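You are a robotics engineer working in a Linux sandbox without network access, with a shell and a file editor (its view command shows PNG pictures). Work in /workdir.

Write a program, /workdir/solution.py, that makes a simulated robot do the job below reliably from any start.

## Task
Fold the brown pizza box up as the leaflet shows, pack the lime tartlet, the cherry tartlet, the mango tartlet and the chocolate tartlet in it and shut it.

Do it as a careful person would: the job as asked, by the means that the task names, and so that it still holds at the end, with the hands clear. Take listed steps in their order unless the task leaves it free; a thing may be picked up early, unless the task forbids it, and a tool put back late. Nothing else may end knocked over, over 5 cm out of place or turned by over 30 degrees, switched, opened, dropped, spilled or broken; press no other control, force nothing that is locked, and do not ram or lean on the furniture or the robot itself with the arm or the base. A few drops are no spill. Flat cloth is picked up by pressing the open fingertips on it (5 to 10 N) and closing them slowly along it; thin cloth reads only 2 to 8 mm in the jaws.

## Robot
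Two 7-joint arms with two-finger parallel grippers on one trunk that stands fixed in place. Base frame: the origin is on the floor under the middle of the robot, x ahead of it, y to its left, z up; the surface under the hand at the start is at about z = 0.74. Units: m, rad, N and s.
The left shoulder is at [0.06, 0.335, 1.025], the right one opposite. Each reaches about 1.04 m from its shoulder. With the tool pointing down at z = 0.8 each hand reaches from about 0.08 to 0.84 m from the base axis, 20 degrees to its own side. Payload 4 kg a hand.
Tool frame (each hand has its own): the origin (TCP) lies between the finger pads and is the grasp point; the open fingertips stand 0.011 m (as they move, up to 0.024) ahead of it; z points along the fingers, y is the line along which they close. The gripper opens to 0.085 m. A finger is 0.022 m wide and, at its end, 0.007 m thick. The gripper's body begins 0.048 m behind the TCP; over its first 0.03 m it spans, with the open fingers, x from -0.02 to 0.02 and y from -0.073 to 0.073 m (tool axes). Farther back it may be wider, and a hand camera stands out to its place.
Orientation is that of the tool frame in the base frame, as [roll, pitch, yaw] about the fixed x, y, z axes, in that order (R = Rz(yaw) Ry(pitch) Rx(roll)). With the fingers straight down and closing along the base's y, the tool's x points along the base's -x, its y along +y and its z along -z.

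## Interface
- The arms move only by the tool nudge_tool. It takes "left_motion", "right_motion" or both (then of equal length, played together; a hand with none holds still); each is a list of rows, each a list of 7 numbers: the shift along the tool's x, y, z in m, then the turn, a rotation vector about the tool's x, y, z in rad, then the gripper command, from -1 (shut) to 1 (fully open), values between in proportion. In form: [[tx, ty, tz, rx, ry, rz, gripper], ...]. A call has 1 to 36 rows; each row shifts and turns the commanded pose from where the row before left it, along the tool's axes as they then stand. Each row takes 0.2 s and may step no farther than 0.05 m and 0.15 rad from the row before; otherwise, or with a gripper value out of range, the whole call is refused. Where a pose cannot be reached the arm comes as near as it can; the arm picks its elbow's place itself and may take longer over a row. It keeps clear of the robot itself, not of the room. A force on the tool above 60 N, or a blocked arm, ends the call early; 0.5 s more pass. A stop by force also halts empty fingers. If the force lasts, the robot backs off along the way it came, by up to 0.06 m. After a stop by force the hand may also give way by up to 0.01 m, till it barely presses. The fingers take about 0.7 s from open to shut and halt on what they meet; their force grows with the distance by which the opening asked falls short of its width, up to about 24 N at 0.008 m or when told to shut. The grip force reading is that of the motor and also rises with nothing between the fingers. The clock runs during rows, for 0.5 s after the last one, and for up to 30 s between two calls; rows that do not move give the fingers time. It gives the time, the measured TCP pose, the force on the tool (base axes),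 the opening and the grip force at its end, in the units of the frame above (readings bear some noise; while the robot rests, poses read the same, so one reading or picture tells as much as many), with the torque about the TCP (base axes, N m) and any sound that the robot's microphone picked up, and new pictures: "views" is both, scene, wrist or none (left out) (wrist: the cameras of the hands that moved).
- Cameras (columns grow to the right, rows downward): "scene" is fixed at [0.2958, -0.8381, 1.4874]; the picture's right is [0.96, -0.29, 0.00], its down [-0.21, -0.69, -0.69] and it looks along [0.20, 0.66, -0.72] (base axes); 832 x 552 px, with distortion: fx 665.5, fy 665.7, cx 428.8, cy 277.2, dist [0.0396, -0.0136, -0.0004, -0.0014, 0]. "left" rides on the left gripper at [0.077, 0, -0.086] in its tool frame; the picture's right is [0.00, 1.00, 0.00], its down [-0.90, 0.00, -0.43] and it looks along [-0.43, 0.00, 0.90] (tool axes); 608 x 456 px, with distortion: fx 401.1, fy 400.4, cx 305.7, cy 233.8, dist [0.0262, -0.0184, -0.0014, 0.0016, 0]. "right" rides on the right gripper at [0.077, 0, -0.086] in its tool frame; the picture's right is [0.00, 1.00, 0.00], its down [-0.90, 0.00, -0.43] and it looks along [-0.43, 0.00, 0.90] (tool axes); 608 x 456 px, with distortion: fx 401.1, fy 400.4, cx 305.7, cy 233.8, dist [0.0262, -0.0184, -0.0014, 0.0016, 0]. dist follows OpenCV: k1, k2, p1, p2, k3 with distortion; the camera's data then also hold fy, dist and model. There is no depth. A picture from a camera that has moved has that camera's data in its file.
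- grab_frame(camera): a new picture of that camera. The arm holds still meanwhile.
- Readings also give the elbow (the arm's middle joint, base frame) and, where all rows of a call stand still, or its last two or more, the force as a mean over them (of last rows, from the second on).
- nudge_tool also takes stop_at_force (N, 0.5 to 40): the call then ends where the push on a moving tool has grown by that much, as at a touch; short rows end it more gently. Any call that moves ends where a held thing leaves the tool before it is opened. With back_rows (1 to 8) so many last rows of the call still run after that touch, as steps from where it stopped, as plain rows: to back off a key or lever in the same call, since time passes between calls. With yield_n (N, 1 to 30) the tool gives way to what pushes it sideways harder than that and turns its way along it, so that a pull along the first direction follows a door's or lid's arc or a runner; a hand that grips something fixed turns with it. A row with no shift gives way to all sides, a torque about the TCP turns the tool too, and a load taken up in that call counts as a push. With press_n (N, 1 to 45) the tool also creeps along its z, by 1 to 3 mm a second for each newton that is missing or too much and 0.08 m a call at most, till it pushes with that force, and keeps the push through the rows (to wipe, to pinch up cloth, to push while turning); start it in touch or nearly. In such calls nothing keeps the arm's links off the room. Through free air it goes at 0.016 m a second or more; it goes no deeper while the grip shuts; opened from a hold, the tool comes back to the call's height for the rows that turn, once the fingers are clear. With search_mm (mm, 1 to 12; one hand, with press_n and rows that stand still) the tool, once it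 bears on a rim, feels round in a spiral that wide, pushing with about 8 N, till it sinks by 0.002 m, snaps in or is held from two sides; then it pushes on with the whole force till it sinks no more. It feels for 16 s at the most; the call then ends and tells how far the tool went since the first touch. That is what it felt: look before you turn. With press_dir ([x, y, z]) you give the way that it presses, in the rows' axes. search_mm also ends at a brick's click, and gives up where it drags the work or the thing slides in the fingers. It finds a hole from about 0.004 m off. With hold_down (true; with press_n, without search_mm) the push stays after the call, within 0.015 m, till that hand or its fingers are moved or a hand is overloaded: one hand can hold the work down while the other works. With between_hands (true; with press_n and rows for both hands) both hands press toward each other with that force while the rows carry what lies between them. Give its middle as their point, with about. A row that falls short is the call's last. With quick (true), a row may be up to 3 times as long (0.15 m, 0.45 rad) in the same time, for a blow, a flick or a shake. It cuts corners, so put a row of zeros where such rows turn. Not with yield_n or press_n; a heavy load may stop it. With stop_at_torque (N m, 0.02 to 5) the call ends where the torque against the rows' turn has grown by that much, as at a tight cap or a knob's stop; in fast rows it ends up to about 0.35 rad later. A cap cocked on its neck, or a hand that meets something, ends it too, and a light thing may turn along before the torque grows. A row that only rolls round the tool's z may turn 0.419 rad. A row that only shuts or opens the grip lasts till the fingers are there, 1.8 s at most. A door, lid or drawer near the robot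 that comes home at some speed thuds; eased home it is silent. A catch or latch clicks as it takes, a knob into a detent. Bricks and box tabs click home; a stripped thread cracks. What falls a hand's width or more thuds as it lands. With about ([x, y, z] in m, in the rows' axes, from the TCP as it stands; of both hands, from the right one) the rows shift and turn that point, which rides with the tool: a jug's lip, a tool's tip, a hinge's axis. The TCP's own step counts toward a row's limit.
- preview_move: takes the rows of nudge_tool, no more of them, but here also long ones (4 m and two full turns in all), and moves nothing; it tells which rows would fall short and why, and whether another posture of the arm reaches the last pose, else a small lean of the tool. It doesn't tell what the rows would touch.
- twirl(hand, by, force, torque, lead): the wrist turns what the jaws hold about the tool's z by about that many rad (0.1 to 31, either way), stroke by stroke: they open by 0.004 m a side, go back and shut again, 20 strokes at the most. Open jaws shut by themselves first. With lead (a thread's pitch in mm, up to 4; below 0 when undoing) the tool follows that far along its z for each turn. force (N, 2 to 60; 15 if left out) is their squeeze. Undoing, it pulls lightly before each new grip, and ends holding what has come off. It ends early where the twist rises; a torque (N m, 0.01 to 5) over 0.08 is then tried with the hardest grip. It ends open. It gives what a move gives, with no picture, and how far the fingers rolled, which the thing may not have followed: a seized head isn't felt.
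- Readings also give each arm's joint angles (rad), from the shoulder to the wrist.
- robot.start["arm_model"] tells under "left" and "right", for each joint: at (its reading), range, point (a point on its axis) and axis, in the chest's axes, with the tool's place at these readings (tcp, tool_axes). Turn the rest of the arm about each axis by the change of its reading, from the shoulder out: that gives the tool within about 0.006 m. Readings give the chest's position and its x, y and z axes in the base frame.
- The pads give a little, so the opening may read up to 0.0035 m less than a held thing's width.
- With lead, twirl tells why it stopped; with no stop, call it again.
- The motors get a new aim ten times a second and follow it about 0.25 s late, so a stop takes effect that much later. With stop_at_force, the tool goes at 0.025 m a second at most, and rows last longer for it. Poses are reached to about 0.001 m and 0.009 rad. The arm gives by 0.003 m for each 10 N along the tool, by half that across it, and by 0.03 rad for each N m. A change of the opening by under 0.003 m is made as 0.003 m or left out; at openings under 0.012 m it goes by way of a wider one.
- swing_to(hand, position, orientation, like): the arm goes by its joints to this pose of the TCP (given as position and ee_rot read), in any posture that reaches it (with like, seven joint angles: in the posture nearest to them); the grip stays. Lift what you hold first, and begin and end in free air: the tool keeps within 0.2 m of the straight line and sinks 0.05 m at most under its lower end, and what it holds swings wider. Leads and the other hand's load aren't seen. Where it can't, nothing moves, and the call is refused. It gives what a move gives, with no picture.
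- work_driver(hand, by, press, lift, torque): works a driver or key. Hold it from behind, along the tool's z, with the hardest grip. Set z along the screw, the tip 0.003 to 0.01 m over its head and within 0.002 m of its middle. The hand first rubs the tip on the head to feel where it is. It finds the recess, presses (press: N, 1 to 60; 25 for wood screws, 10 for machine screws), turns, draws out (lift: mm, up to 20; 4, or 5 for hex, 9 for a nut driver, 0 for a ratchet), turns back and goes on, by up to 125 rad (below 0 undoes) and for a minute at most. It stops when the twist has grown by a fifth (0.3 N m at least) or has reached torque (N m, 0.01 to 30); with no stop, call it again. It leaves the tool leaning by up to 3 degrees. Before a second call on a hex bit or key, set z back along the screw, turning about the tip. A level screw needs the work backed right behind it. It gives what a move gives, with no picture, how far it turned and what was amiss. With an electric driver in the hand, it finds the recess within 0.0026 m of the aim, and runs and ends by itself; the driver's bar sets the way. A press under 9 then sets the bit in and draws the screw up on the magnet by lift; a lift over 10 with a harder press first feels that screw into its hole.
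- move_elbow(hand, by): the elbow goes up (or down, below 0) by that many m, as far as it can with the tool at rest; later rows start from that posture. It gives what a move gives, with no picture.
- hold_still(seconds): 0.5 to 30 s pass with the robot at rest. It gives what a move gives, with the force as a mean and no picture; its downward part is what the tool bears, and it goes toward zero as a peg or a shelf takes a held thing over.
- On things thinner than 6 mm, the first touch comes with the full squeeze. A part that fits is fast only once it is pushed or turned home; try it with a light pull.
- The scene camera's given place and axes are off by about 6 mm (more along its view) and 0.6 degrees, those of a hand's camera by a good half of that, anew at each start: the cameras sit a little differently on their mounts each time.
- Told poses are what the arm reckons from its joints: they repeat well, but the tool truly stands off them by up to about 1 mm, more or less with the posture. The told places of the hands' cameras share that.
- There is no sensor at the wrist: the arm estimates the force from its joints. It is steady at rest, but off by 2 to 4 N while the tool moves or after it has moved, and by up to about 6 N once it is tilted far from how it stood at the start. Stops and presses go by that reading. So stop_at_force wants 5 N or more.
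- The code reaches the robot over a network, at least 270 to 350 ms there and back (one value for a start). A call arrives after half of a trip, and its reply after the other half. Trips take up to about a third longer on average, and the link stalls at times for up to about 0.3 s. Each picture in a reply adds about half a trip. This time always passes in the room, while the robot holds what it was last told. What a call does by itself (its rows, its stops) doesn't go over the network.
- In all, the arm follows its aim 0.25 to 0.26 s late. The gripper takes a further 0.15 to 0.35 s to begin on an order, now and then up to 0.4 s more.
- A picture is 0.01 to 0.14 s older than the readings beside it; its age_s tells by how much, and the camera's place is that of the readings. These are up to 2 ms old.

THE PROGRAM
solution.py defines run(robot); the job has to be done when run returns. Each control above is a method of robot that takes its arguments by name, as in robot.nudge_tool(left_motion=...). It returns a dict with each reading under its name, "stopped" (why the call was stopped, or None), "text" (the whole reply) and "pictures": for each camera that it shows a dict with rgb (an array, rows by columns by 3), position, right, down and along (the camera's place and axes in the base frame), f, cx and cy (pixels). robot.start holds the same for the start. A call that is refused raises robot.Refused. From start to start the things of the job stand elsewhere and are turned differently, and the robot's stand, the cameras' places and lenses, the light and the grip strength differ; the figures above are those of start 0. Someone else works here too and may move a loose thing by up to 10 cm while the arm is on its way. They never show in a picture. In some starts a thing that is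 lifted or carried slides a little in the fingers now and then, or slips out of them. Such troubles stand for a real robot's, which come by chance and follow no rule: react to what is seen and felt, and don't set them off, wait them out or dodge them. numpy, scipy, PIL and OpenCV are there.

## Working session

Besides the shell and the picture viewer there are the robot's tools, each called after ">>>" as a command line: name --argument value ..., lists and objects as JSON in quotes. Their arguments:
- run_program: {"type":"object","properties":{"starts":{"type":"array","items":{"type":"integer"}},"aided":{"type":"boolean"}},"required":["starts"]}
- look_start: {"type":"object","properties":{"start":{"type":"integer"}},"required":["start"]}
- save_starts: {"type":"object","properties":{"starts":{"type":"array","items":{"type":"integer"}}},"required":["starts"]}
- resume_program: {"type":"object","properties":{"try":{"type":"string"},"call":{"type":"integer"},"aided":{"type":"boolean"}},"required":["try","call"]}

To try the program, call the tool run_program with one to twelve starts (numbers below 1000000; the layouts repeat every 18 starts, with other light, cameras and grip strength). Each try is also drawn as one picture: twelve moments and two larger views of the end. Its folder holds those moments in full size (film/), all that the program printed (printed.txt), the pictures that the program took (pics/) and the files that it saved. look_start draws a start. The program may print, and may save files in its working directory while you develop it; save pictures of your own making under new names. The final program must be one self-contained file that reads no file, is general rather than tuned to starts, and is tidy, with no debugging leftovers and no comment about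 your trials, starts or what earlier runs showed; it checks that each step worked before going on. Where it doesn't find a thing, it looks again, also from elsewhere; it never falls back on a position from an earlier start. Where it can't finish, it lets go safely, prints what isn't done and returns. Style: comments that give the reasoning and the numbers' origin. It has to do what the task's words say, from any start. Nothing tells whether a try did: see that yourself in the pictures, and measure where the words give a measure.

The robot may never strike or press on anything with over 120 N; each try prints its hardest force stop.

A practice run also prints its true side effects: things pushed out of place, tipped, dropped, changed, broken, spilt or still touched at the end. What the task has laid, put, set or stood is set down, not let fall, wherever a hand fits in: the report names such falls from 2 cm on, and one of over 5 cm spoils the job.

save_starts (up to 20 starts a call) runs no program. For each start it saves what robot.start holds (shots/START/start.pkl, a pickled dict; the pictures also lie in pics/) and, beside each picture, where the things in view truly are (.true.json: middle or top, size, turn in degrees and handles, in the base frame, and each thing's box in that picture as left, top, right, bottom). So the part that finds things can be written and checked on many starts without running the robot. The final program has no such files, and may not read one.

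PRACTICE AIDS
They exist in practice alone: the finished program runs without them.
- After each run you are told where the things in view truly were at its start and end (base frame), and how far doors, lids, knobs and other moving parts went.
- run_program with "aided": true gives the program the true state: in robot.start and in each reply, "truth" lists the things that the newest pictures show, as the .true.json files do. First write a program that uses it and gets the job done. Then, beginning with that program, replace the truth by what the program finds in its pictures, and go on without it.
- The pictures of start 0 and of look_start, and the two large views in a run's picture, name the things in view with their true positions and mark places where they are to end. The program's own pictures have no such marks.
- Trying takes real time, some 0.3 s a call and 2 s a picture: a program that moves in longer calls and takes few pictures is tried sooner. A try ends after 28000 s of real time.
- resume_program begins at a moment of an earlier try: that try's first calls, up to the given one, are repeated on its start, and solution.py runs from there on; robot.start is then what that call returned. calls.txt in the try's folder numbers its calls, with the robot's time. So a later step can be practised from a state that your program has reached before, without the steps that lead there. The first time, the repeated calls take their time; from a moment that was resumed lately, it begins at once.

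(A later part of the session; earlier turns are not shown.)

```bash
cd /workdir; for s in 1 13 7; do echo "=== $s"; awk '/STEP 13/{p=1} p' runs/069_start$s/log.txt | cut -c1-230 | head -60; done
```

```text
=== 1
[180] STEP 13 shut the lid
[181] 640s approach<shut:988 l[  0.4 360.4 279.7] F[-1.3  1.1  2.1] r[  0.4 -99.1  99.4] F[ 0.1 -0.  -0.2]
[182] 642s approach<shut:989 l[  0.7 325.1 152.5] F[-1.6 -0.3  3.1] r[ -1.4 -98.6  43.5] F[-1.   1.8 -7.2]
[183] 645s shut<attempt:1222 l[  0.6 155.3  62.4] F[-1.4 -0.2  3.5] r[ -1.5 -98.7  43.4] F[-0.8  1.8 -7.3]
[184]   PEEK L1222.0 bw=46.9 fw=89.4 iw=95.8 lbe=85.2 llw=95.0 l=15.3 lf=65.8 rbe=85.2 rlw=94.9 wt=83.2 [ 1.4 -0.4]
[185] 647s shut<attempt:1222 l[ -0.1 137.   74.9] F[-2.  -1.1  5.6] r[ -1.6 -98.9  43.4] F[-0.9  2.1 -7. ]
[186]   PEEK L1222.2 bw=59.6 fw=89.4 iw=95.8 lbe=86.7 llw=95.0 l=15.4 lf=65.8 rbe=86.7 rlw=94.9 wt=83.1 [0.4 3.6]
[187] 649s shut<attempt:1222 l[  0.2 121.2  80.6] F[-1.9 -1.   0.6] r[ -2.6 -98.2  39.6] F[-1.1 -0.1  0.9]
[188]   PEEK L1222.4 bw=70.3 fw=89.4 iw=95.8 lbe=87.8 llw=95.0 l=17.2 lf=65.8 rbe=87.8 rlw=94.9 wt=83.1 [0.4 3.6]
[189] 651s shut<attempt:1222 l[ -0.1 104.9  83.1] F[-2.7  0.5  0.8] r[ -2.7 -98.5  39.5] F[-1.4  0.4  1.4]
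[190]   PEEK L1222.6 bw=80.3 fw=89.4 iw=95.8 lbe=88.7 llw=95.0 l=19.3 lf=65.8 rbe=88.7 rlw=94.9 wt=83.1 [0.4 3.6]
[191] 652s shut<attempt:1222 l[-0.4 88.7 82.1] F[ 0.1 -1.3  1.9] r[ -2.7 -98.4  39.5] F[-1.4  0.3  1.4]
[192]   PEEK L1222.8 bw=90.6 fw=89.4 iw=95.8 lbe=90.0 llw=95.0 l=21.6 lf=65.8 rbe=90.0 rlw=94.8 wt=83.1 [0.4 3.6]
[193] 654s shut<attempt:1222 l[-0.1 80.5 80.5] F[-2.4 -2.2  1.6] r[ -2.6 -98.9  39.1] F[-0.9  1.6  1.7]
[194]   PEEK L1222.10 bw=90.6 fw=89.4 iw=95.8 lbe=90.1 llw=95.0 l=31.3 lf=65.8 rbe=90.1 rlw=94.8 wt=83.1 [0.4 2.6]
[195] 656s shut<attempt:1225 l[ 0.3 76.4 78.4] F[-1.4 -4.4  2. ] r[ -2.6 -98.9  39.2] F[-1.1  2.1  1.8]
[196]   PEEK L1225.0 bw=90.6 fw=89.4 iw=95.8 lbe=90.1 llw=95.0 l=37.0 lf=65.8 rbe=90.1 rlw=94.8 wt=83.1 [0.4 2.6]
[197] 657s shut<attempt:1225 l[ 0.3 72.7 75.5] F[-1.7 -3.2 -2.3] r[ -2.6 -98.9  39.2] F[-1.3  1.9  1.8]
[198]   PEEK L1225.2 bw=90.6 fw=89.4 iw=95.8 lbe=90.1 llw=95.0 l=43.2 lf=65.8 rbe=90.1 rlw=94.8 wt=83.1 [0.4 2.6]
[199] 659s shut<attempt:1225 l[-0.3 69.2 71.6] F[-3.3 -1.4 -0.2] r[ -2.6 -98.8  39.2] F[-1.3  1.9  1.9]
[200]   PEEK L1225.4 bw=90.6 fw=89.4 iw=95.9 lbe=90.1 llw=95.0 l=50.0 lf=65.8 rbe=90.1 rlw=94.8 wt=83.1 [0.4 3.6]
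[201] 661s shut<attempt:1225 l[-0.2 66.5 68. ] F[-4.1 -1.  -0.9] r[ -2.6 -98.7  39.2] F[-1.2  1.8  1.8]
[202]   PEEK L1225.6 bw=90.6 fw=89.4 iw=95.9 lbe=90.1 llw=95.0 l=55.9 lf=65.8 rbe=90.1 rlw=94.8 wt=83.1 [0.4 3.6]
[203] 662s shut<attempt:1225 l[-0.6 64.  63.9] F[-3.2 -0.8  1.2] r[ -2.7 -98.6  39.2] F[-1.1  1.5  1.9]
[204]   PEEK L1225.8 bw=90.6 fw=89.4 iw=95.9 lbe=90.1 llw=95.0 l=62.4 lf=65.8 rbe=90.1 rlw=94.8 wt=83.1 [0.4 3.6]
[205] 665s shut<attempt:1226 l[-0.7 63.8 63.9] F[-2.7 -0.7  1.6] r[  -0.7 -139.8   70.8] F[-1.2 -1.2  0.5]
[206]   PEEK L1226.0 bw=90.6 fw=89.4 iw=95.9 lbe=90.0 llw=95.0 l=62.6 lf=65.8 rbe=90.0 rlw=94.8 wt=83.1 [0.4 3.6]
[207] 669s shut<attempt:1226 l[-0.7 63.9 63.8] F[-2.1 -0.1  1.8] r[   0.1 -150.3  110.6] F[-0.1  0.  -0.2]
[208]   PEEK L1226.2 bw=90.6 fw=89.3 iw=95.9 lbe=90.0 llw=95.0 l=62.7 lf=65.8 rbe=90.0 rlw=94.8 wt=83.1 [0.4 3.6]
[209] 670s shut<attempt:1227 l[-0.3 61.6 61.4] F[0.1 0.6 0.1] r[   0.1 -150.3  110.6] F[-0.  -0.1 -0.2]
[210]   PEEK L1227.0 bw=90.6 fw=89.3 lbe=90.0 llw=95.0 l=67.0 lf=65.8 rbe=90.0 rlw=94.8 rs=88.7 wt=83.1 [0.4 1.6]
[211] 672s shut<attempt:1227 l[-0.6 57.1 59. ] F[-1.3 -0.2 -1.6] r[   0.1 -150.3  110.6] F[-0.1 -0.1 -0.2]
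[212]   PEEK L1227.2 bw=90.6 fw=89.3 lbe=90.0 llw=95.0 l=70.4 lf=65.8 rbe=90.0 rlw=94.8 rs=88.7 wt=83.1 [0.4 0.6]
[213] 674s shut<attempt:1228 l[-0.7 57.  58.8] F[-1.2  0.4 -1.5] r[  -0.9 -100.2   93.4] F[-1.2  0.7 -0.7]
[214]   PEEK L1228.0 bw=90.6 fw=89.3 iw=95.9 lbe=90.0 llw=95.0 l=70.5 lf=65.8 rbe=90.0 rlw=94.8 wt=83.1 [0.4 0.6]
[215] 678s shut<attempt:1233 l[-1.5 55.3 57.3] F[-0.5 -1.4 -1.9] r[ -1.  -90.6  87.2] F[-0.2  3.8 -1.5]
[216]   PEEK L1233 bw=87.3 fw=89.3 iw=95.9 lbe=89.3 llw=95.0 l=78.3 lf=66.0 rbe=89.3 rlw=94.8 wt=83.1 [ 0.4 -0.4]
[217] 681s shut<attempt:1233 l[-1.6 50.4 52.5] F[-0.9 -2.5 -4. ] r[ -0.7 -91.8  65.1] F[ 0.9  4.1 -1.3]
[218]   PEEK L1233 bw=86.4 fw=89.3 iw=95.9 lbe=89.2 llw=94.9 l=86.3 lf=59.1 rbe=89.2 rlw=94.8 wt=83.1 [ 0.4 -0.4]
[219] 683s shut<attempt:1233 l[-1.8 46.5 49.1] F[-0.9 -0.6 -2.5] r[ -0.4 -92.8  50.9] F[ 0.5  4.1 -6.4]
[220]   PEEK L1233 bw=86.8 fw=89.3 iw=95.9 lbe=89.3 llw=94.6 l=90.5 lf=25.6 rbe=89.3 rlw=94.4 wt=83.1 [0.4 0.6]
[221] 686s shut<attempt:1236 l[-2.3 45.9 50.1] F[-3.1  1.  -2.9] r[  -0.3 -119.9  100.8] F[-0.3  1.3  0.4]
[222]   PEEK L1236 bw=87.1 fw=89.4 iw=95.9 lbe=89.3 llw=94.6 l=89.1 lf=39.1 rbe=89.3 rlw=94.4 wt=83.1 [0.4 0.6]
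[223] 688s shut<attempt:1238 l[-2.2 46.  50.2] F[-1.6  1.1 -2.8] r[ -1.1 -67.9  80.4] F[-1.2 -0.2 -0.7]
[224]   PEEK L1238.0 bw=87.0 fw=89.4 iw=95.9 lbe=89.3 llw=94.6 l=89.1 lf=39.8 rbe=89.3 rlw=94.4 wt=83.1 [0.4 0.6]
[225] 692s shut<attempt:1238 l[-1.4 46.9 48.9] F[-0.5 -0.5  0.5] r[ -0.2 -68.5  51. ] F[ 1.5  1.9 -9.9]
[226]   PEEK L1238.2 bw=86.9 fw=89.3 iw=95.9 lbe=89.3 llw=94.5 l=92.0 lf=-2.8 rbe=89.3 rlw=94.3 wt=83.1 [0.4 0.6]
[227] 695s shut<attempt:1240 l[ -0.  180.1 129.6] F[-0.4  1.3  2.4] r[  0.1 -68.4  50.5] F[ 1.2  2.2 -9.2]
[228]   PEEK L1240.0 bw=87.0 fw=89.3 iw=95.9 llw=94.5 ls=89.0 l=92.2 lf=-8.5 rlw=94.3 rs=89.0 wt=83.1 [0.4 0.6]
[229] 701s shut<attempt:1241 l[ -0.2 180.1 129.6] F[-0.1  0.8  2.7] r[  0.1 -68.4  50.3] F[ 1.   1.9 -8.2]
[230] 703s shut<attempt:1242 l[ -0.1 179.9 129.5] F[0.6 0.7 2.1] r[ -0.5 -80.1 130.7] F[-0.4  1.6  0.3]
[231]   PEEK L1242.0 bw=83.9 fw=89.4 iw=95.9 lbe=89.0 llw=94.5 l=71.4 lf=12.1 rbe=89.0 rlw=94.3 wt=83.1 [0.4 0.6]
[232] 707s shut<attempt:1243 l[ -0.  179.9 129.5] F[0.6 0.8 2.2] r[ -0.2 -79.9 130.2] F[-0.6  1.4  0.3]
[233] 712s shoot<shoot_box:685 l[495.6 110.  319.8] F[-2.9  0.3  1.7] r[ 500.1 -226.4  240.7] F[1.1 0.5 0.3]
[233]   refine 0.96 [498.3 -95.8   0.8] {'lid': np.float64(58.6)}
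[233]   LOOK box[498.3 -95.8   0.8] err[-0.7  0.2] yaw1.0 lid=58.6/56.4 bias0.2 | bw=51.5 fw=89.4 iw=95.9 llw=94.5 ls=89.0 l=56.4 lf=12.4 rlw=94.3 rs=89.0 wt=83.1
[233]   trouble: the lid does not stay shut
[234] 714s withdraw<attempt:230 l[ -0.1 205.7 319.7] F[-3.1  0.   1.8] r[   0.1 -130.9  240.6] F[1.1 0.7 0.3]
[235] 716s shoot<shoot_box:685 l[495.9 111.  319.6] F[-1.4  1.   0.7] r[ 500.  -225.5  239.9] F[-0.6 -0.5 -0.2]
[235]   refine 0.95 [498.3 -95.4   0.8] {'back': np.float64(52.2), 'lid': np.float64(55.6)}
=== 13
[191] STEP 13 shut the lid
[192] 651s approach<shut:988 l[  0.5 360.1 278.3] F[1.4 1.7 1.1] r[ -0.5 -99.3  99.8] F[ 0.1  0.6 -3. ]
[193] 654s approach<shut:989 l[  0.6 325.4 151.9] F[ 2.2  0.2 -0.9] r[ -3.4 -98.   38.1] F[-0.6  0.6 -2. ]
[194] 657s shut<attempt:1222 l[  0.6 155.6  62.8] F[0.4 0.2 0.6] r[ -3.2 -98.4  38.3] F[-0.6  0.7 -2. ]
[195]   PEEK L1222.0 bw=47.6 fw=89.4 iw=96.2 lbe=85.3 llw=94.3 l=16.3 lf=66.2 rbe=85.3 rlw=93.9 wt=82.7 [-0.2  5.1]
[196] 659s shut<attempt:1222 l[  0.4 136.7  74.6] F[ 2.6 -0.7  0.6] r[ -3.1 -98.4  38.3] F[-1.7  1.3 -2.2]
[197]   PEEK L1222.2 bw=60.4 fw=89.4 iw=96.2 lbe=86.8 llw=94.3 l=16.6 lf=66.2 rbe=86.8 rlw=93.9 wt=82.7 [-0.2  5.1]
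[198] 660s shut<attempt:1222 l[  0.1 121.   81.2] F[ 1.6 -0.3 -1.5] r[ -3.1 -98.5  38.4] F[-1.6  1.2 -2.3]
[199]   PEEK L1222.4 bw=70.9 fw=89.4 iw=96.2 lbe=87.8 llw=94.3 l=18.4 lf=66.2 rbe=87.8 rlw=93.9 wt=82.7 [-0.2  4.1]
[200] 662s shut<attempt:1222 l[  0.  104.5  83.6] F[ 2.4  0.6 -0.3] r[ -2.9 -98.6  38.3] F[-1.8  1.8 -2.2]
[201]   PEEK L1222.6 bw=80.4 fw=89.4 iw=96.2 lbe=88.7 llw=94.3 l=20.4 lf=66.2 rbe=88.7 rlw=93.9 wt=82.7 [-0.2  4.1]
[202] 664s shut<attempt:1222 l[-0.3 88.3 82.9] F[ 2.4 -0.   0.3] r[ -3.  -98.5  38.4] F[-1.9  2.  -2.1]
[203]   PEEK L1222.8 bw=90.5 fw=89.4 iw=96.2 lbe=90.0 llw=94.3 l=22.9 lf=66.2 rbe=90.0 rlw=93.9 wt=82.7 [-0.2  5.1]
[204] 665s shut<attempt:1222 l[-0.4 79.8 81.6] F[ 1.8 -1.7 -1.2] r[ -2.9 -98.9  38.3] F[-1.3  4.3 -2. ]
[205]   PEEK L1222.10 bw=90.6 fw=89.4 iw=96.2 lbe=90.1 llw=94.3 l=32.7 lf=66.2 rbe=90.1 rlw=93.9 wt=82.7 [-0.2  4.1]
[206] 667s shut<attempt:1225 l[-0.4 75.9 78.8] F[ 0.7 -2.7 -0.2] r[ -2.9 -98.8  38.3] F[-1.4  4.9 -1.6]
[207]   PEEK L1225.0 bw=90.6 fw=89.4 iw=96.2 lbe=90.1 llw=94.3 l=38.5 lf=66.2 rbe=90.1 rlw=93.9 wt=82.7 [-0.2  4.1]
[208] 668s shut<attempt:1225 l[-0.3 71.8 75.5] F[ 1.1 -3.3 -0.4] r[ -2.9 -98.9  38.3] F[-1.5  4.9 -1.5]
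[209]   PEEK L1225.2 bw=90.6 fw=89.4 iw=96.2 lbe=90.1 llw=94.3 l=45.3 lf=66.2 rbe=90.1 rlw=93.9 wt=82.7 [-0.2  4.1]
[210] 670s shut<attempt:1225 l[-0.2 68.4 72.3] F[ 1.7 -3.  -0.9] r[ -2.9 -98.9  38.4] F[-1.5  5.1 -1.5]
[211]   PEEK L1225.4 bw=90.6 fw=89.4 iw=96.2 lbe=90.1 llw=94.3 l=50.4 lf=66.2 rbe=90.1 rlw=93.9 wt=82.7 [-0.2  4.1]
[212] 672s shut<attempt:1225 l[-0.2 65.7 69.1] F[-0.  -2.5 -1.6] r[ -3.  -98.9  38.4] F[-1.5  5.  -1.7]
[213]   PEEK L1225.6 bw=90.6 fw=89.4 iw=96.2 lbe=90.1 llw=94.3 l=56.5 lf=66.2 rbe=90.1 rlw=93.9 wt=82.7 [-0.2  4.1]
[214] 673s shut<attempt:1225 l[-0.8 62.8 64.6] F[-1.2 -1.8 -1.8] r[ -3.  -98.8  38.4] F[-1.2  4.8 -1.8]
[215]   PEEK L1225.8 bw=90.6 fw=89.4 iw=96.3 lbe=90.1 llw=94.3 l=62.9 lf=66.2 rbe=90.1 rlw=93.9 wt=82.7 [-0.2  4.1]
[216] 676s shut<attempt:1226 l[-0.9 62.9 64.7] F[-0.2 -1.1 -1.9] r[  -0.2 -140.7   70.3] F[-0.4 -0.1  0.5]
[217]   PEEK L1226.0 bw=90.6 fw=89.4 iw=96.3 lbe=90.0 llw=94.3 l=62.8 lf=66.2 rbe=90.0 rlw=93.9 wt=82.7 [-0.2  4.1]
[218] 679s shut<attempt:1226 l[-0.9 62.8 64.7] F[-0.1 -0.3 -1.4] r[  -0.2 -150.2  110.4] F[ 0.9 -0.8 -1.1]
[219]   PEEK L1226.2 bw=90.6 fw=89.4 iw=96.3 lbe=90.0 llw=94.3 l=62.9 lf=66.2 rbe=90.0 rlw=93.9 wt=82.7 [-0.2  4.1]
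[220] 681s shut<attempt:1227 l[-0.8 60.  62.7] F[ 0.3 -0.6 -1.5] r[  -0.2 -150.1  110.1] F[ 1.  -0.1 -1.3]
[221]   PEEK L1227.0 bw=90.6 fw=89.4 lbe=90.0 llw=94.3 ls=88.7 l=66.4 lf=66.2 rbe=90.0 rlw=93.9 wt=82.7 [-0.2  2.1]
[222] 682s shut<attempt:1227 l[-0.5 55.5 60.5] F[ 1.1  0.4 -1.9] r[  -0.2 -150.1  110.2] F[ 1.1 -0.  -1.3]
[223]   PEEK L1227.2 bw=90.6 fw=89.4 lbe=90.0 llw=94.3 ls=88.7 l=70.0 lf=66.2 rbe=90.0 rlw=93.9 wt=82.7 [-0.2  1.1]
[224] 685s shut<attempt:1228 l[-0.4 55.7 60.4] F[ 1.2  1.  -1.7] r[  -0.2 -100.5   92.9] F[-1.2 -0.4 -1.6]
[225]   PEEK L1228.0 bw=90.5 fw=89.4 iw=96.3 lbe=89.9 llw=94.3 l=70.1 lf=66.2 rbe=89.9 rlw=93.9 wt=82.7 [-0.2  1.1]
[226] 688s shut<attempt:1233 l[-1.3 56.1 58.8] F[ 1.2 -4.1 -4.9] r[ -0.8 -91.3  86.7] F[-1.2  8.2 -2.6]
[227]   PEEK L1233 bw=89.0 fw=89.4 iw=96.3 lbe=89.5 llw=94.3 l=73.2 lf=94.2 rbe=89.5 rlw=93.9 wt=82.7 [-0.2  0.1]
[228] 691s shut<attempt:1233 l[-0.9 49.6 55. ] F[ 1.9 -3.9 -4.7] r[ -0.9 -93.   64. ] F[-0.1  4.4 -1.8]
[229]   PEEK L1233 bw=86.0 fw=89.4 iw=96.3 lbe=89.2 llw=94.3 l=83.3 lf=95.4 rbe=89.2 rlw=93.9 wt=82.7 [-0.2  0.1]
[230] 693s shut<attempt:1233 l[-1.6 46.1 51.1] F[ 0.6 -2.2 -4.2] r[ -0.7 -94.1  47.3] F[-0.2  5.3 -1.8]
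[231]   PEEK L1233 bw=86.6 fw=89.4 iw=96.3 lbe=89.2 llw=93.8 l=88.2 lf=95.7 rbe=89.2 rlw=93.4 wt=82.7 [-0.2  1.1]
[232] 696s shut<attempt:1236 l[-1.7 45.8 51.3] F[ 0.7  0.1 -2.5] r[  -0.6 -120.9  100. ] F[-0.7  0.3 -0.5]
[233]   PEEK L1236 bw=86.9 fw=89.3 iw=96.3 lbe=89.3 llw=93.8 l=88.1 lf=89.4 rbe=89.3 rlw=93.3 wt=82.7 [-0.2  1.1]
[234] 698s shut<attempt:1238 l[-1.7 46.  51.2] F[ 1.1  0.1 -3. ] r[ -0.7 -68.   79.9] F[-0.  -0.1 -0.4]
[235]   PEEK L1238.0 bw=86.6 fw=89.3 iw=96.3 lbe=89.2 llw=93.8 l=88.4 lf=89.0 rbe=89.2 rlw=93.3 wt=82.7 [-0.2  1.1]
[236] 702s shut<attempt:1238 l[-1.4 45.9 50.4] F[0.5 1.  0.2] r[ -0.7 -67.9  46.1] F[-0.8 -0.1 -4. ]
[237]   PEEK L1238.2 bw=87.1 fw=89.4 iw=96.3 lbe=89.5 llw=93.8 l=93.5 lf=86.0 rbe=89.5 rlw=93.3 wt=82.7 [-0.2  1.1]
[238] 705s shut<attempt:1240 l[ -0.7 179.8 130.5] F[1.4 2.  0.1] r[ -0.7 -68.   45.9] F[-0.3  0.2 -3.5]
[239]   PEEK L1240.0 bw=87.1 fw=89.4 iw=96.3 llw=93.8 ls=89.2 l=93.6 lf=86.0 rlw=93.3 rs=89.2 wt=82.7 [-0.2  1.1]
[240] 710s shut<attempt:1241 l[ -0.4 179.5 129.8] F[ 1.2  1.7 -0.2] r[ -0.7 -67.9  45.9] F[-0.5  0.1 -3.1]
[241] 713s shut<attempt:1242 l[ -0.4 179.5 129.8] F[ 1.   1.9 -0.2] r[ -0.4 -80.1 130.1] F[-0.9 -0.6  1.2]
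[242]   PEEK L1242.0 bw=87.1 fw=89.4 iw=96.3 lbe=89.4 llw=93.8 l=93.6 lf=86.0 rbe=89.5 rlw=93.3 wt=82.7 [-0.2  1.1]
[243] 717s shut<attempt:1243 l[ -0.4 179.5 129.9] F[ 1.   1.7 -0.1] r[ -0.4 -79.9 129.5] F[-0.9 -0.8  1.3]
[244] 721s shoot<shoot_box:685 l[541.2 130.9 320.1] F[ 1.7  0.9 -0.4] r[ 545.6 -206.2  239.7] F[ 0.4  0.3 -1.5]
[244]   refine 0.97 [543.2 -75.9   0.7] {'lid': np.float64(91.3)}
[244]   LOOK box[543.2 -75.9   0.7] err[-0.8 -0.9] yaw1.0 lid=91.3/93.6 bias0.5 | bw=87.1 fw=89.4 iw=96.3 llw=93.8 ls=89.2 l=93.6 lf=86.0 rlw=93.3 rs=89.2 wt=82.7
[244] END 13 721s box[543.2 -75.9   0.7] err[-0.8 -0.9] yaw1.0 back=88.0/87.1 lid=91.3/93.6
[244] finished
=== 7
[211] STEP 13 shut the lid
[212] 750s approach<shut:988 l[  0.3 360.5 279.6] F[-1.2 -0.2 -0.1] r[  0.2 -99.3  99.5] F[ 0.8 -0.6  1.2]
[213] 753s approach<shut:989 l[  0.1 325.8 152.8] F[-1.5 -1.2 -0.1] r[ -2.3 -98.2  37.6] F[ 0.5 -0.6  2.3]
[214] 756s shut<attempt:1222 l[ -0.3 155.2  62.3] F[-1.3 -0.9  0.7] r[ -2.2 -98.3  37.9] F[ 0.8 -0.6  2.4]
[215]   PEEK L1222.0 bw=48.2 fw=89.4 iw=96.2 lbe=85.4 llw=93.7 l=15.6 lf=67.9 rbe=85.4 rlw=90.4 wt=82.8 [1.  5.1]
[216] 758s shut<attempt:1222 l[ -1.2 136.8  74.6] F[-0.4 -1.7  1.6] r[ -2.2 -98.3  37.9] F[ 0.6 -0.8  2.5]
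[217]   PEEK L1222.2 bw=61.1 fw=89.4 iw=96.2 lbe=86.8 llw=93.7 l=15.7 lf=67.9 rbe=86.8 rlw=90.4 wt=82.8 [-0.   4.1]
[218] 760s shut<attempt:1222 l[ -0.7 121.8  81.1] F[-1.1 -2.5  0.6] r[ -2.2 -98.5  37.9] F[ 0.4 -0.6  2.6]
[219]   PEEK L1222.4 bw=70.9 fw=89.4 iw=96.2 lbe=87.8 llw=93.7 l=17.4 lf=67.9 rbe=87.8 rlw=90.4 wt=82.8 [1.  4.1]
[220] 762s shut<attempt:1222 l[ -0.4 105.2  83. ] F[-0.9 -2.3  1.8] r[ -2.2 -98.4  37.9] F[ 0.4 -0.1  2.7]
[221]   PEEK L1222.6 bw=81.1 fw=89.4 iw=96.2 lbe=88.7 llw=93.7 l=19.6 lf=67.9 rbe=88.7 rlw=90.4 wt=82.8 [1.  4.1]
[222] 763s shut<attempt:1222 l[-1.3 88.5 83.2] F[ 0.1 -2.5  0.3] r[ -2.2 -98.5  37.9] F[ 0.8 -0.2  2.6]
[223]   PEEK L1222.8 bw=90.2 fw=89.4 iw=96.2 lbe=89.7 llw=93.7 l=23.8 lf=67.9 rbe=89.7 rlw=90.4 wt=82.8 [1.  4.1]
[224] 765s shut<attempt:1222 l[-1.9 80.8 80.4] F[ 0.7 -4.9 -0.3] r[ -2.3 -99.1  37.8] F[1.8 1.4 2.4]
[225]   PEEK L1222.10 bw=90.6 fw=89.4 iw=96.2 lbe=90.1 llw=93.7 l=32.9 lf=67.9 rbe=90.1 rlw=90.4 wt=82.8 [-0.   3.1]
[226] 766s shut<attempt:1225 l[-1.3 76.5 78.9] F[-1.3 -5.3 -0.3] r[ -2.3 -99.3  37.8] F[1.5 1.6 2.2]
[227]   PEEK L1225.0 bw=90.6 fw=89.4 iw=96.2 lbe=90.1 llw=93.7 l=38.0 lf=67.9 rbe=90.1 rlw=90.4 wt=82.8 [1.  3.1]
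[228] 768s shut<attempt:1225 l[-1.2 72.7 75.5] F[-1.5 -4.9 -0.6] r[ -2.2 -99.3  37.8] F[1.6 2.  2.3]
[229]   PEEK L1225.2 bw=90.6 fw=89.4 iw=96.2 lbe=90.1 llw=93.7 l=44.7 lf=67.9 rbe=90.1 rlw=90.4 wt=82.8 [1.  3.1]
[230] 770s shut<attempt:1225 l[-1.4 69.6 72.3] F[-1.3 -5.2 -1.6] r[ -2.3 -99.3  37.8] F[1.4 1.6 2.2]
[231]   PEEK L1225.4 bw=90.6 fw=89.4 iw=96.2 lbe=90.1 llw=93.7 l=50.5 lf=67.9 rbe=90.1 rlw=90.4 wt=82.7 [1.  3.1]
[232] 772s shut<attempt:1225 l[-1.4 66.2 68.2] F[ 0.9 -4.8 -1.5] r[ -2.3 -99.3  37.8] F[1.7 1.6 2.2]
[233]   PEEK L1225.6 bw=90.6 fw=89.4 iw=96.2 lbe=90.1 llw=93.7 l=57.2 lf=67.9 rbe=90.1 rlw=90.4 wt=82.7 [1.  3.1]
[234] 774s shut<attempt:1225 l[-1.6 63.5 64.4] F[-1.9 -5.2 -2. ] r[ -2.3 -99.3  37.8] F[1.6 1.7 2.4]
[235]   PEEK L1225.8 bw=90.6 fw=89.4 iw=96.2 lbe=90.1 llw=93.7 l=63.2 lf=67.9 rbe=90.1 rlw=90.4 wt=82.7 [1.  3.1]
[236] 776s shut<attempt:1226 l[-1.9 63.  64.7] F[-1.3 -3.1 -2.6] r[   0.4 -140.3   70.2] F[-0.5 -1.9  2.2]
[237]   PEEK L1226.0 bw=90.6 fw=89.4 iw=96.2 lbe=90.0 llw=93.7 l=63.1 lf=67.9 rbe=90.0 rlw=90.4 wt=82.7 [-0.   3.1]
[238] 780s shut<attempt:1226 l[-2.  63.3 64.4] F[-0.6 -3.  -2.6] r[  -0.3 -149.9  109.7] F[ 2.1 -1.1  0. ]
[239]   PEEK L1226.2 bw=90.6 fw=89.4 lbe=90.0 llw=93.7 ls=88.7 l=63.3 lf=67.9 rbe=90.0 rlw=90.4 wt=82.7 [-0.   3.1]
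[240] 781s shut<attempt:1227 l[-1.4 60.3 61.6] F[-0.1 -3.5 -2.2] r[   0.  -150.3  109.9] F[ 1.6 -1.1 -0.8]
[241]   PEEK L1227.0 bw=90.6 fw=89.4 lbe=90.0 llw=93.7 ls=88.7 l=67.4 lf=67.9 rbe=90.0 rlw=90.4 wt=82.7 [1.  2.1]
[242] 783s shut<attempt:1227 l[-1.7 56.2 59.8] F[-0.3 -4.6 -2. ] r[   0.  -150.3  109.9] F[ 1.6 -1.  -0.7]
[243]   PEEK L1227.2 bw=90.6 fw=89.4 lbe=90.0 llw=93.7 ls=88.7 l=70.9 lf=67.9 rbe=90.0 rlw=90.4 wt=82.7 [-0.   0.1]
[244] 786s shut<attempt:1228 l[-1.7 56.1 59.6] F[ 0.  -3.4 -2.4] r[  -0.1 -100.3   92.5] F[1.4 0.3 0.5]
[245]   PEEK L1228.0 bw=90.6 fw=89.4 iw=96.3 lbe=90.0 llw=93.7 l=71.3 lf=67.9 rbe=90.0 rlw=90.4 wt=82.7 [-0.   0.1]
[246] 789s shut<attempt:1233 l[-3.1 55.2 57.1] F[-1.8 -5.  -3. ] r[ -0.5 -90.5  87.3] F[ 2.4  2.8 -1.2]
[247]   PEEK L1233 bw=88.5 fw=89.4 iw=96.3 lbe=89.4 llw=93.7 l=77.1 lf=67.9 rbe=89.4 rlw=90.4 wt=82.7 [-0.  -0.9]
[248] 792s shut<attempt:1233 l[-3.  49.5 53.3] F[ 0.  -4.5 -3.7] r[  0.2 -92.1  65.2] F[2.2 2.6 1.3]
[249]   PEEK L1233 bw=86.3 fw=89.4 iw=96.3 lbe=89.2 llw=93.5 l=86.2 lf=59.9 rbe=89.2 rlw=90.4 wt=82.7 [1.  0.1]
[250] 794s shut<attempt:1233 l[-3.  45.3 50.1] F[-0.5 -2.9 -2.8] r[  0.3 -92.7  51.7] F[ 2.   2.6 -6.4]
[251]   PEEK L1233 bw=86.8 fw=89.4 iw=96.3 lbe=89.2 llw=93.1 l=90.3 lf=29.3 rbe=89.3 rlw=90.4 wt=82.7 [1.  1.1]
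[252] 797s shut<attempt:1236 l[-3.4 44.6 51.1] F[-0.8 -0.5 -2.7] r[  -0.6 -120.7  100. ] F[ 1.9 -2.3  1.1]
[253]   PEEK L1236 bw=87.9 fw=89.4 iw=96.3 lbe=89.4 llw=93.1 l=88.1 lf=41.9 rbe=89.4 rlw=90.4 wt=82.7 [1.  1.1]
[254] 799s shut<attempt:1238 l[-3.5 45.4 51.2] F[-0.2 -0.6 -3.8] r[ -0.2 -68.3  79.1] F[ 0.7  0.5 -0.1]
[255]   PEEK L1238.0 bw=87.0 fw=89.4 iw=96.3 lbe=89.3 llw=93.1 l=88.7 lf=43.1 rbe=89.3 rlw=90.4 wt=82.7 [1.  1.1]
[256] 803s shut<attempt:1238 l[-3.2 46.2 50.1] F[ 0.5 -1.4 -1. ] r[ -0.2 -68.7  50.1] F[ 3.4  2.3 -9.5]
[257]   PEEK L1238.2 bw=87.0 fw=89.3 iw=96.3 lbe=89.3 llw=93.0 l=92.5 lf=-17.4 rbe=89.3 rlw=90.4 wt=82.7 [1.  1.1]
[258] 807s shut<attempt:1240 l[ -1.8 180.4 130.6] F[-0.3 -0.  -0.2] r[ -0.2 -68.8  49.1] F[ 2.5  1.9 -7.5]
[259]   PEEK L1240.0 bw=87.0 fw=89.3 iw=96.3 llw=93.0 ls=89.0 l=92.7 lf=-22.9 rlw=90.4 rs=89.0 wt=82.7 [1.  1.1]
[260] 812s shut<attempt:1241 l[ -2.  180.1 130.4] F[-0.4 -0.  -0.2] r[ -0.1 -68.8  48.9] F[ 2.4  1.6 -6.9]
[261] 814s shut<attempt:1242 l[ -1.8 180.  130.3] F[-0.3 -0.  -0.2] r[ -0.9 -80.1 129.7] F[ 1.1 -0.9  1.5]
[262]   PEEK L1242.0 bw=84.2 fw=89.4 iw=96.3 lbe=89.1 llw=93.0 l=73.1 rbe=89.1 rlw=90.4 wt=82.7 [1.  2.1]
[263] 819s shut<attempt:1243 l[ -1.8 180.  130.3] F[-0.4 -0.2 -0.2] r[ -0.9 -79.9 129.2] F[ 1.3 -1.2  1.4]
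[264] 823s shoot<shoot_box:685 l[577.6 116.9 320.3] F[-0.5 -0.2 -0.8] r[ 576.3 -220.4  239.7] F[ 0.5 -0.4  0.1]
[264]   refine 0.94 [577.9 -89.   -0.1] {'lid': np.float64(58.6)}
[264]   LOOK box[577.9 -89.   -0.1] err[-1.1 -1. ] yaw0.0 lid=58.6/56.7 bias0.3 | bw=51.5 fw=89.4 lbe=86.0 llw=93.0 ls=89.0 l=56.7 rlw=90.4 rs=89.0 wt=82.7
[264]   trouble: the lid does not stay shut
[265] 826s withdraw<attempt:230 l[ -0.8 205.5 320.4] F[-0.4 -0.2 -0.7] r[  -1.3 -131.7  239.6] F[ 0.4 -0.3  0.4]
[266] 827s shoot<shoot_box:685 l[577.6 118.4 320.4] F[-0.9 -0.2  0.3] r[ 577.7 -219.2  239.4] F[ 2.5 -2.5 -0.4]
[266]   refine 0.99 [577.8 -89.1  -0. ] {'back': np.float64(49.7), 'lid': np.float64(58.9)}
```

```bash
cd /workdir; cat dev/f2.py | head -120; ls runs/069_start13 runs/069_start13/film
```

```text
def wings(b,P,H,y=243,top=156):
    for s in (-1,1):
        hg=Hinge(A(s*87,y,1.3),s*X,35.5)
        if s>0: b.go(**{H:[W(A(40,y-170,110),-Z)]}); b.go(**{P:[W(A(-90,y+60,100),-Z),W(A(140,y+60,100)),W(A(143,y,90))]})
        lift(b,P,H,hg,-X,hold_path((-s*40,y),-s*(0.42 if s>0 else 0.15)*X,-X,A(s*8,0,-36)),rises=(3,20))
        crease(b,P,hg,-X,top,ears=0); clear(b,P,H); b.rep('wing',hands='',keys=LK)
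LK=['left lid wing','right lid wing','lid flap','lid','back wall','left back ear','right back ear']
def flap(b,P,H,top=118):
    hg=Hinge(A(0,322.7,1.3),Y,35)
    b.go(**{H:[W(A(0,165,100),-Z)],P:[W(A(100,375,100),-Z),W(A(0,375,100),-Z,-Y)]})
    lift(b,P,H,hg,-Y,hold_path((0,175),-0.4*Y,-X,A(0,8,-36)),rises=(3,20))
    crease(b,P,hg,-Y,top,ears=0); clear(b,P,H); b.rep('flap',hands='',keys=LK)
def recrease(b,p,hg,cam,t0,top,lam=12,Ty=5,dwell=8):
    L=lambda t: np.interp(t,[50,top],[0,lam]); s=hg.at(t0,0,9,cam,off=5)
    b.go(**{p:[W(s.tip+60*Z,s.z,cam,0),s]+[hg.at(t,L(t),9,cam,Ty*hg.tan(t)*min(1,(t-t0)/40)) for t in [*np.arange(t0,top,6),top,top,top]]})
    b.r.hold_still(seconds=dwell); b.calls+=1
    b.go(**{p:[hg.at(t,L(t),9,cam,Ty*hg.tan(t)*max(0,(t/top-0.6)/0.4)) for t in np.arange(top,0.6*top-15,-8)]})
def lidpt(bw,ld,u):
    return A(96.8,1.3)+43*A(cosd(bw),sind(bw))+u*A(cosd(bw+ld),sind(bw+ld))+1.3*A(sind(bw+ld),-cosd(bw+ld))
def onlid(bw,ld,u,lam,fn=None,ft=0,n=None):
    ph=bw+ld; z=A(0,-sind(lam),-cosd(lam)); nn=A(0,-cosd(lam),sind(lam)); div=ph+lam-90
    N=A(0,-sind(ph),cosd(ph)); T=A(0,cosd(ph),sind(ph))
    fn=220/(u+np.interp(bw,[80,90],[30,0])) if fn is None else fn
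    return W(A(0,*lidpt(bw,ld,u))-np.interp(div,[0,35,80,100],[12.5,7,7,-7])*nn,z,-X,0,fn*(N+ft*T),n)
def lid_up(b,P,H,fa=65):
    hp=hold_path((0,-55),-0.45*Y,-X,A(0,0,-25))
    def at(ph,r=14,gap=0,pull=3):
        bw=ph/2; a=A(0,cosd(ph+fa),sind(ph+fa))
        c=A(0,*lidpt(bw,ph-bw,182.9))+1.3*A(0,-sind(ph),cosd(ph))
        return W(c+r*a,-a,-X,gap,pull*A(0,cosd(ph),sind(ph))+1.2*min(1,ph/25)*A(0,-sind(ph),cosd(ph)))
    b.go(**{H:[W(A(0,-60,110),-Z)]+hp[0],P:[at(0,100,26,0),at(0,45,26,0)]})
    b.go(**{H:hp[1],P:[at(0,14,26,0),W(gap=0,n=6)]}); b.rep('pinch',keys=LK,hands=P[0])
    b.go(**{P:[at(t) for t in (0,1,*range(4,65,4))]}); b.rep('top',keys=LK,hands=P[0])
    b.r.hold_still(seconds=4); b.calls+=1
    b.go(**{P:[at(t,pull=0) for t in range(60,23,-4)]+[W(gap=26,n=5),at(24,55,26,0)]}); b.rep('rest',keys=LK,hands=P[0])
    def under(ph,d,lam=48,off=0):
        z=A(0,-sind(lam),-cosd(lam)); nn=A(0,-cosd(lam),sind(lam))
        return W(A(0,*lidpt(ph/2,ph/2,184.2))+d*z-12.5*nn+off*Y,z,-X,0)
    s=under(16,20,off=45)
    b.go(**{P:[W(s.tip+70*Z,s.z,-X,0),s]+[under(t,20) for t in range(16,41,6)]+[onlid(23,25,162,50),onlid(28,32,160,58),onlid(30,32,160,65),onlid(31,32,110,65),onlid(33,30,60,63),onlid(38,30,45,57)]},step=0.02); b.rep('70',keys=LK,hands=P[0])
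    L=lambda t: np.interp(t,[40,90],[57,20])
    b.go(**{P:[onlid(t,30,45,L(t)) for t in range(45,91,5)]+[onlid(90,35,45,20,6,0.4,3)]},step=0.02); b.rep('120',keys=LK,hands=P[0])
    b.r.hold_still(seconds=6); b.calls+=1
    b.go(**{P:[onlid(t,np.interp(t,[45,90],[15,30]),45,L(t-12),0) for t in range(90,44,-5)]},step=0.02)
    t=b.tip(P); b.go(**{P:[W(t+A(0,100,40)),W(t+A(0,130,140))]}); b.rep('rest',keys=LK,hands='')
def lower(b,P,H):
    z=-Z+0.75*Y
    b.go(**{H:[W(b.tip(H)+A(0,0,4),n=3),W(A(0,-60,100)),W(A(0,-99,80),z,-X,0),W(A(0,-99,47),n=4),W(f=A(0,3,-16),n=3)]})
    L=lambda t: np.interp(t,[50,90],[57,20]); s=onlid(44,16,45,57,0)
    b.go(**{P:[W(s.tip+A(0,100,40),s.z),s]+[onlid(t,np.interp(t,[50,90],[19,30]),45,L(t)) for t in range(50,91,5)]},step=0.02); b.rep('120',keys=LK)
    b.go(**{P:[onlid(90,t,45,20,None,0.2) for t in range(33,61,3)]}); b.rep('150',keys=LK)
    b.go(**{H:[W(A(0,-103,52),n=3),W(A(0,-140,70)),W(A(0,-150,110),-Z+0.36*Y,Y)]})
    b.go(**{P:[onlid(90,t,45,20) for t in (62,64,66,68)]}); b.rep('158',keys=LK)
def tuck(b,P,H,fa=65,top=100):
    def at(ph,fl,r=23,off=0,n=None):
        d=A(0,cosd(ph+fl),sind(ph+fl)); out=A(0,sind(ph+fl),-cosd(ph+fl))
        c=A(0,*lidpt(90,ph-90,182.9))+1.3*A(0,-sind(ph),cosd(ph))+r*d+(1.3+off)*out
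        lam=20; return W(c-11*A(0,cosd(lam),sind(lam)),A(0,sind(lam),-cosd(lam)),Y,0,-out*np.interp(fl,[fa,100],[0,140/r]),n)
    b.go(**{H:[at(158,fa,off=15),at(158,fa,n=3)]}); b.rep('at',keys=LK)
    fs=np.linspace(fa,top-6,7)[1:]
    b.go(**{H:[at(158,f,n=2) for f in fs],P:[onlid(90,68,45,20,np.interp(f,[fa,102],[5,11]),0.3*(f-fa)/37,2) for f in fs]}); b.rep('in',keys=LK)
    ps=np.linspace(158,165,4)[1:]
    b.go(**{H:[at(p,np.interp(p,[158,165],[top-6,top]),n=2) for p in ps],P:[onlid(90,p-90,45,20,11,0.3,2) for p in ps]}); b.rep('165',keys=LK)
    ps=np.linspace(165,170.6,4)[1:]
    b.go(**{H:[at(p,top,n=2) for p in ps],P:[onlid(90,p-90,45,20,11,0.3,2) for p in ps]}); b.rep('down',keys=LK)
    t=b.tip(H)
    b.go(**{H:[W(t+A(0,-6,2),n=4),W(t+A(0,-25,8),n=2),W(A(0,-120,100))],P:[onlid(90,81,45,20,8,0,6)]}); b.rep('away',keys=LK)
    b.go(**{H:[W(A(0,-68,100),-Z+0.2*Y),W(A(0,-68,80)),W(A(0,-68,47.5),n=10),W(f=-3*Z,n=3)]}); b.rep('press',keys=LK)
    b.go(**{P:[W(b.tip(P)+A(0,20,40),n=4),W(A(0,180,130))]})
    b.r.hold_still(seconds=4); b.calls+=1
    b.go(**{H:[W(A(0,-65,55),n=5),W(A(0,-200,200))]}); b.rep('off',keys=LK,hands='')
    for i in range(2): b.r.hold_still(seconds=20); b.calls+=1; b.rep('later',keys=LK,hands='')
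runs/069_start13:
calls.txt
film
film.png
log.txt
pics
printed.txt
solution.py
state1.pkl
state10.pkl
state11.pkl
state12.pkl
state13.pkl
state2.pkl
state3.pkl
state4.pkl
state5.pkl
state6.pkl
state7.pkl
state8.pkl
state9.pkl

runs/069_start13/film:
00_0s.png
01_54s.png
02_117s.png
03_205s.png
04_339s.png
05_542s.png
06_664s.png
07_670s.png
08_679s.png
09_689s.png
10_698s.png
11_721s.png
```

```bash
cd /workdir; awk '/STEP 12/{p=1} p' runs/069_start11/log.txt | cut -c1-260 | head -70
```

```text
[135] STEP 12 pack the tartlets
[136] 512s pick<pack_one:802 l[429.1 429.1 260.1] F[-2.   0.4  0.4] r[ 545.6 -133.2  319.2] F[1.7 1.  1.5]
[137] 517s shoot<pick:685 l[429.4 429.4 260. ] F[-1.8 -0.3 -0.1] r[ 485.4 -337.4   67.5] F[-0.9  4.6  0.2] g85.3/0.0
[138] 519s pick<pack_one:818 l[429.4 429.2 260. ] F[-1.8 -0.3  0.1] r[ 485.7 -336.3   55.3] F[0.5 3.  0.4] g70.3/0.0
[139] 522s pick<pack_one:819 l[429.4 429.2 260. ] F[-1.7 -0.4  0. ] r[ 485.7 -336.7    6.9] F[1.6 1.2 0.4] g70.3/0.1
[140] 524s pick<pack_one:826 l[429.4 429.2 259.9] F[-1.7 -0.4 -0.1] r[ 486.3 -336.5    6.7] F[1.3 2.5 3.5] g56.5/0.1
[141] 527s pick<pack_one:826 l[429.4 429.2 260. ] F[-1.6 -0.3 -0.2] r[ 486.  -336.3    7.5] F[0.  3.6 3. ] g53.6/0.1 stopped in row 4 (right hand): the held thing left the tool; the commanded pose is now the measured one
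[142] 529s pick<pack_one:826 l[429.4 429.2 259.9] F[-1.6 -0.4  0. ] r[ 486.  -336.3    7.8] F[0.  3.5 3.1] g54.8/0.1
[143] 532s pick<pack_one:826 l[429.4 429.2 259.9] F[-1.7 -0.3 -0.1] r[ 486.  -336.3    7.9] F[1.6 3.6 1.9] g48.7/0.0 stopped in row 4 (right hand): the held thing left the tool; the commanded pose is now the measured one
[144] 534s pick<pack_one:826 l[429.4 429.2 260. ] F[-1.7 -0.4 -0.1] r[ 485.8 -336.3    8.6] F[1.8 3.7 1.9] g53.1/0.2
[145] 536s pick<pack_one:826 l[429.4 429.2 260. ] F[-1.6 -0.5  0. ] r[ 485.7 -336.2    8.7] F[1.4 3.9 2.1] g51.2/0.1 stopped in row 4 (right hand): the held thing left the tool; the commanded pose is now the measured one
[146] 538s pick<pack_one:826 l[429.4 429.2 260. ] F[-1.8 -0.5 -0.1] r[ 485.6 -336.2    8.6] F[1.6 3.9 1.8] g50.4/0.0
[147] 540s pick<pack_one:826 l[429.4 429.2 259.9] F[-1.9 -0.5 -0.1] r[ 485.7 -336.2    8.2] F[1.5 3.8 1.9] g46.8/2.4
[147]   trouble: the cherry tartlet is not in the fingers
[148] 542s withdraw<attempt:230 l[429.5 429.1 259.9] F[-1.7  0.  -0.3] r[ 452.9 -336.7  130.9] F[0.1 2.1 1.9] g46.8/2.5
[149] 546s shoot<shoot_box:685 l[ 551.4 -204.   240.2] F[-0.8 -1.1  0.2] r[546.2 133.3 320.6] F[ 1.5 -1.2  2.1] g31.9/26.3
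[149]   refine 0.99 [549.7  73.5  -0.9] {}
[149]   LOOK box[549.7  73.5  -0.9] err[ 1.7 -1.5] yaw-1.0 bias-1.3 | fw=89.3 iw=94.4 lfe=89.5 llw=94.7 ls=88.8 l=15.5 lf=66.1 rfe=89.5 rlw=94.6 wt=84.6
[150] 552s pick<pack_one:802 l[430.6 430.1 260.3] F[-1.5 -0.6 -1. ] r[ 546.2 -133.3  320.5] F[1.3 2.4 2.3] g31.9/26.1
[151] 556s shoot<pick:685 l[430.8 430.  260.3] F[-1.4 -0.7 -1. ] r[ 484.  -335.7   66.8] F[1.3 2.2 1.1] g85.3/0.0 heard: thud
[152] 559s pick<pack_one:813 l[430.8 429.9 260.2] F[-1.  -0.4 -0.7] r[ 484.  -335.2  256.5] F[0.9 3.9 2.6] g85.3/0.2
[153] 564s shoot<look_out:685 l[599.6 330.1 350.7] F[-0.4 -0.2  0.5] r[ 600.2 -330.   349.8] F[1.5 2.5 0.3]
[154] 567s shoot<look_out:685 l[600.  150.3 329.9] F[-1.7  0.2 -0.8] r[ 601.  -149.7  329.3] F[1.2 2.1 0.5]
[155] 571s shoot<look_out:685 l[438.9 420.2 330.1] F[-1.   0.8 -0.9] r[ 439.8 -420.7  330.3] F[0.2 0.4 0.4]
[156] 575s shoot<look_out:685 l[439.9 149.4 329.5] F[-1.   0.3 -1.8] r[ 439.3 -149.4  329.7] F[-1.2  1.6 -0.2]
[157] 578s shoot<shoot_box:685 l[ 551.7 -203.8  240.1] F[ 2.2 -0.1 -0.2] r[547.2 134.2 320.1] F[ 2.  -1.   1.4]
[157]   trouble: not in sight: the cherry tartlet
[158] 580s withdraw<attempt:230 l[ 551.8 -203.9  239.9] F[ 2.3 -0.1 -0.2] r[546.9 134.4 320.1] F[ 2.  -1.2  1.4]
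[159] 582s shoot<shoot_box:685 l[ 551.7 -203.7  240.3] F[0.5 0.1 0.5] r[546.7 133.3 320.2] F[ 1.9 -1.7  1.3]
[159]   refine 0.98 [549.6  74.3  -0.8] {}
[159]   LOOK box[549.6  74.3  -0.8] err[ 1.6 -0.7] yaw-1.0 bias-1.3 | fw=89.3 iw=94.4 lfe=89.5 llw=94.7 ls=88.8 l=15.6 lf=66.2 rfe=89.5 rlw=94.6 wt=84.6
[160] 587s pick<pack_one:802 l[430.4 429.7 260.2] F[ 0.9  0.9 -0.4] r[ 546.6 -133.1  320.2] F[0.8 1.6 1.8]
[161] 592s shoot<pick:685 l[430.5 429.8 260.1] F[ 0.9  0.6 -1. ] r[ 484.7 -336.1   67.7] F[ 0.4  2.4 -0.2] g85.3/0.1
[162] 595s pick<pack_one:813 l[430.5 429.8 260.1] F[ 0.9  0.6 -1.1] r[ 484.3 -335.8  255.6] F[0.9 2.1 3.5] g85.3/0.0
[163] 598s shoot<look_out:685 l[599.9 329.9 349.4] F[0.6 0.2 0. ] r[ 599.6 -329.6  350.2] F[ 1.2  2.6 -0.2]
[164] 602s shoot<look_out:685 l[599.7 149.2 329.9] F[ 0.2 -0.2  0.7] r[ 600.2 -149.5  329.5] F[0.  1.7 1.4]
[165] 605s shoot<look_out:685 l[440.1 420.7 330.3] F[-1.8  0.6  0.3] r[ 439.7 -419.9  331.5] F[ 1.3  0.9 -0.4]
[166] 609s shoot<look_out:685 l[440.1 149.6 330.1] F[ 1.1  1.3 -1. ] r[ 440.2 -149.6  329.5] F[1.4 2.2 1.6]
[167] 613s shoot<shoot_box:685 l[ 551.7 -204.   240.7] F[-0.1 -0.4  0.2] r[546.8 132.8 319.5] F[ 1.4 -1.   1.4]
[167]   trouble: not in sight: the cherry tartlet
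[168] 615s withdraw<attempt:230 l[ 551.8 -204.   240.7] F[-0.3 -0.2  0.3] r[546.8 132.8 319.5] F[ 1.3 -1.1  1.3]
[169] 617s shoot<shoot_box:685 l[ 551.6 -204.3  240.3] F[ 0.2  0.5 -1.4] r[546.8 132.5 320.5] F[ 1.8 -1.9  1.4]
[169]   refine 0.98 [549.9  74.3  -0.9] {}
[169]   LOOK box[549.9  74.3  -0.9] err[ 1.9 -0.7] yaw-1.0 bias-1.3 | fw=89.3 iw=94.4 lfe=89.5 llw=94.7 ls=88.8 l=15.6 lf=66.2 rfe=89.5 rlw=94.6 wt=84.6
[170] 622s pick<pack_one:802 l[430.6 430.  259.7] F[-1.3  1.2 -1.7] r[ 546.9 -132.5  320.4] F[2.  2.  1.1]
[171] 626s shoot<pick:685 l[430.9 429.7 259.8] F[-1.1  0.8 -1. ] r[ 483.7 -335.7   67.5] F[0.8 1.9 3.6] g85.3/0.1
[172] 629s pick<pack_one:813 l[430.9 429.6 259.7] F[-0.8  1.1 -1.2] r[ 484.7 -335.8  255.6] F[0.1 1.9 2. ] g85.3/0.2
[173] 633s shoot<look_out:685 l[599.9 329.1 349.8] F[-0.1 -0.4  0.9] r[ 600.9 -329.5  350.2] F[1.8 1.4 1.5]
[174] 637s shoot<look_out:685 l[599.6 150.4 329.2] F[-1.1  0.2  0. ] r[ 600.  -149.9  330.1] F[0.8 2.4 0.6]
[175] 640s shoot<look_out:685 l[439.6 419.9 330.2] F[-2.7  0.1 -0.2] r[ 439.5 -419.8  330.6] F[1.1 2.2 1.5]
[176] 644s shoot<look_out:685 l[439.6 149.7 329.9] F[-1.3 -0.8  0.1] r[ 440.  -150.   329.3] F[1.6 1.4 0.7]
[177] 647s shoot<shoot_box:685 l[ 552.5 -204.3  239.9] F[ 1.1 -1.4  1. ] r[546.7 132.6 319.7] F[ 1.7 -0.3 -0.1]
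[177]   trouble: not in sight: the cherry tartlet
[177] END 12 647s box[549.9  74.3  -0.9] err[ 1.9 -0.7] yaw-1.0
[177] FAILED 12 pack the tartlets
```

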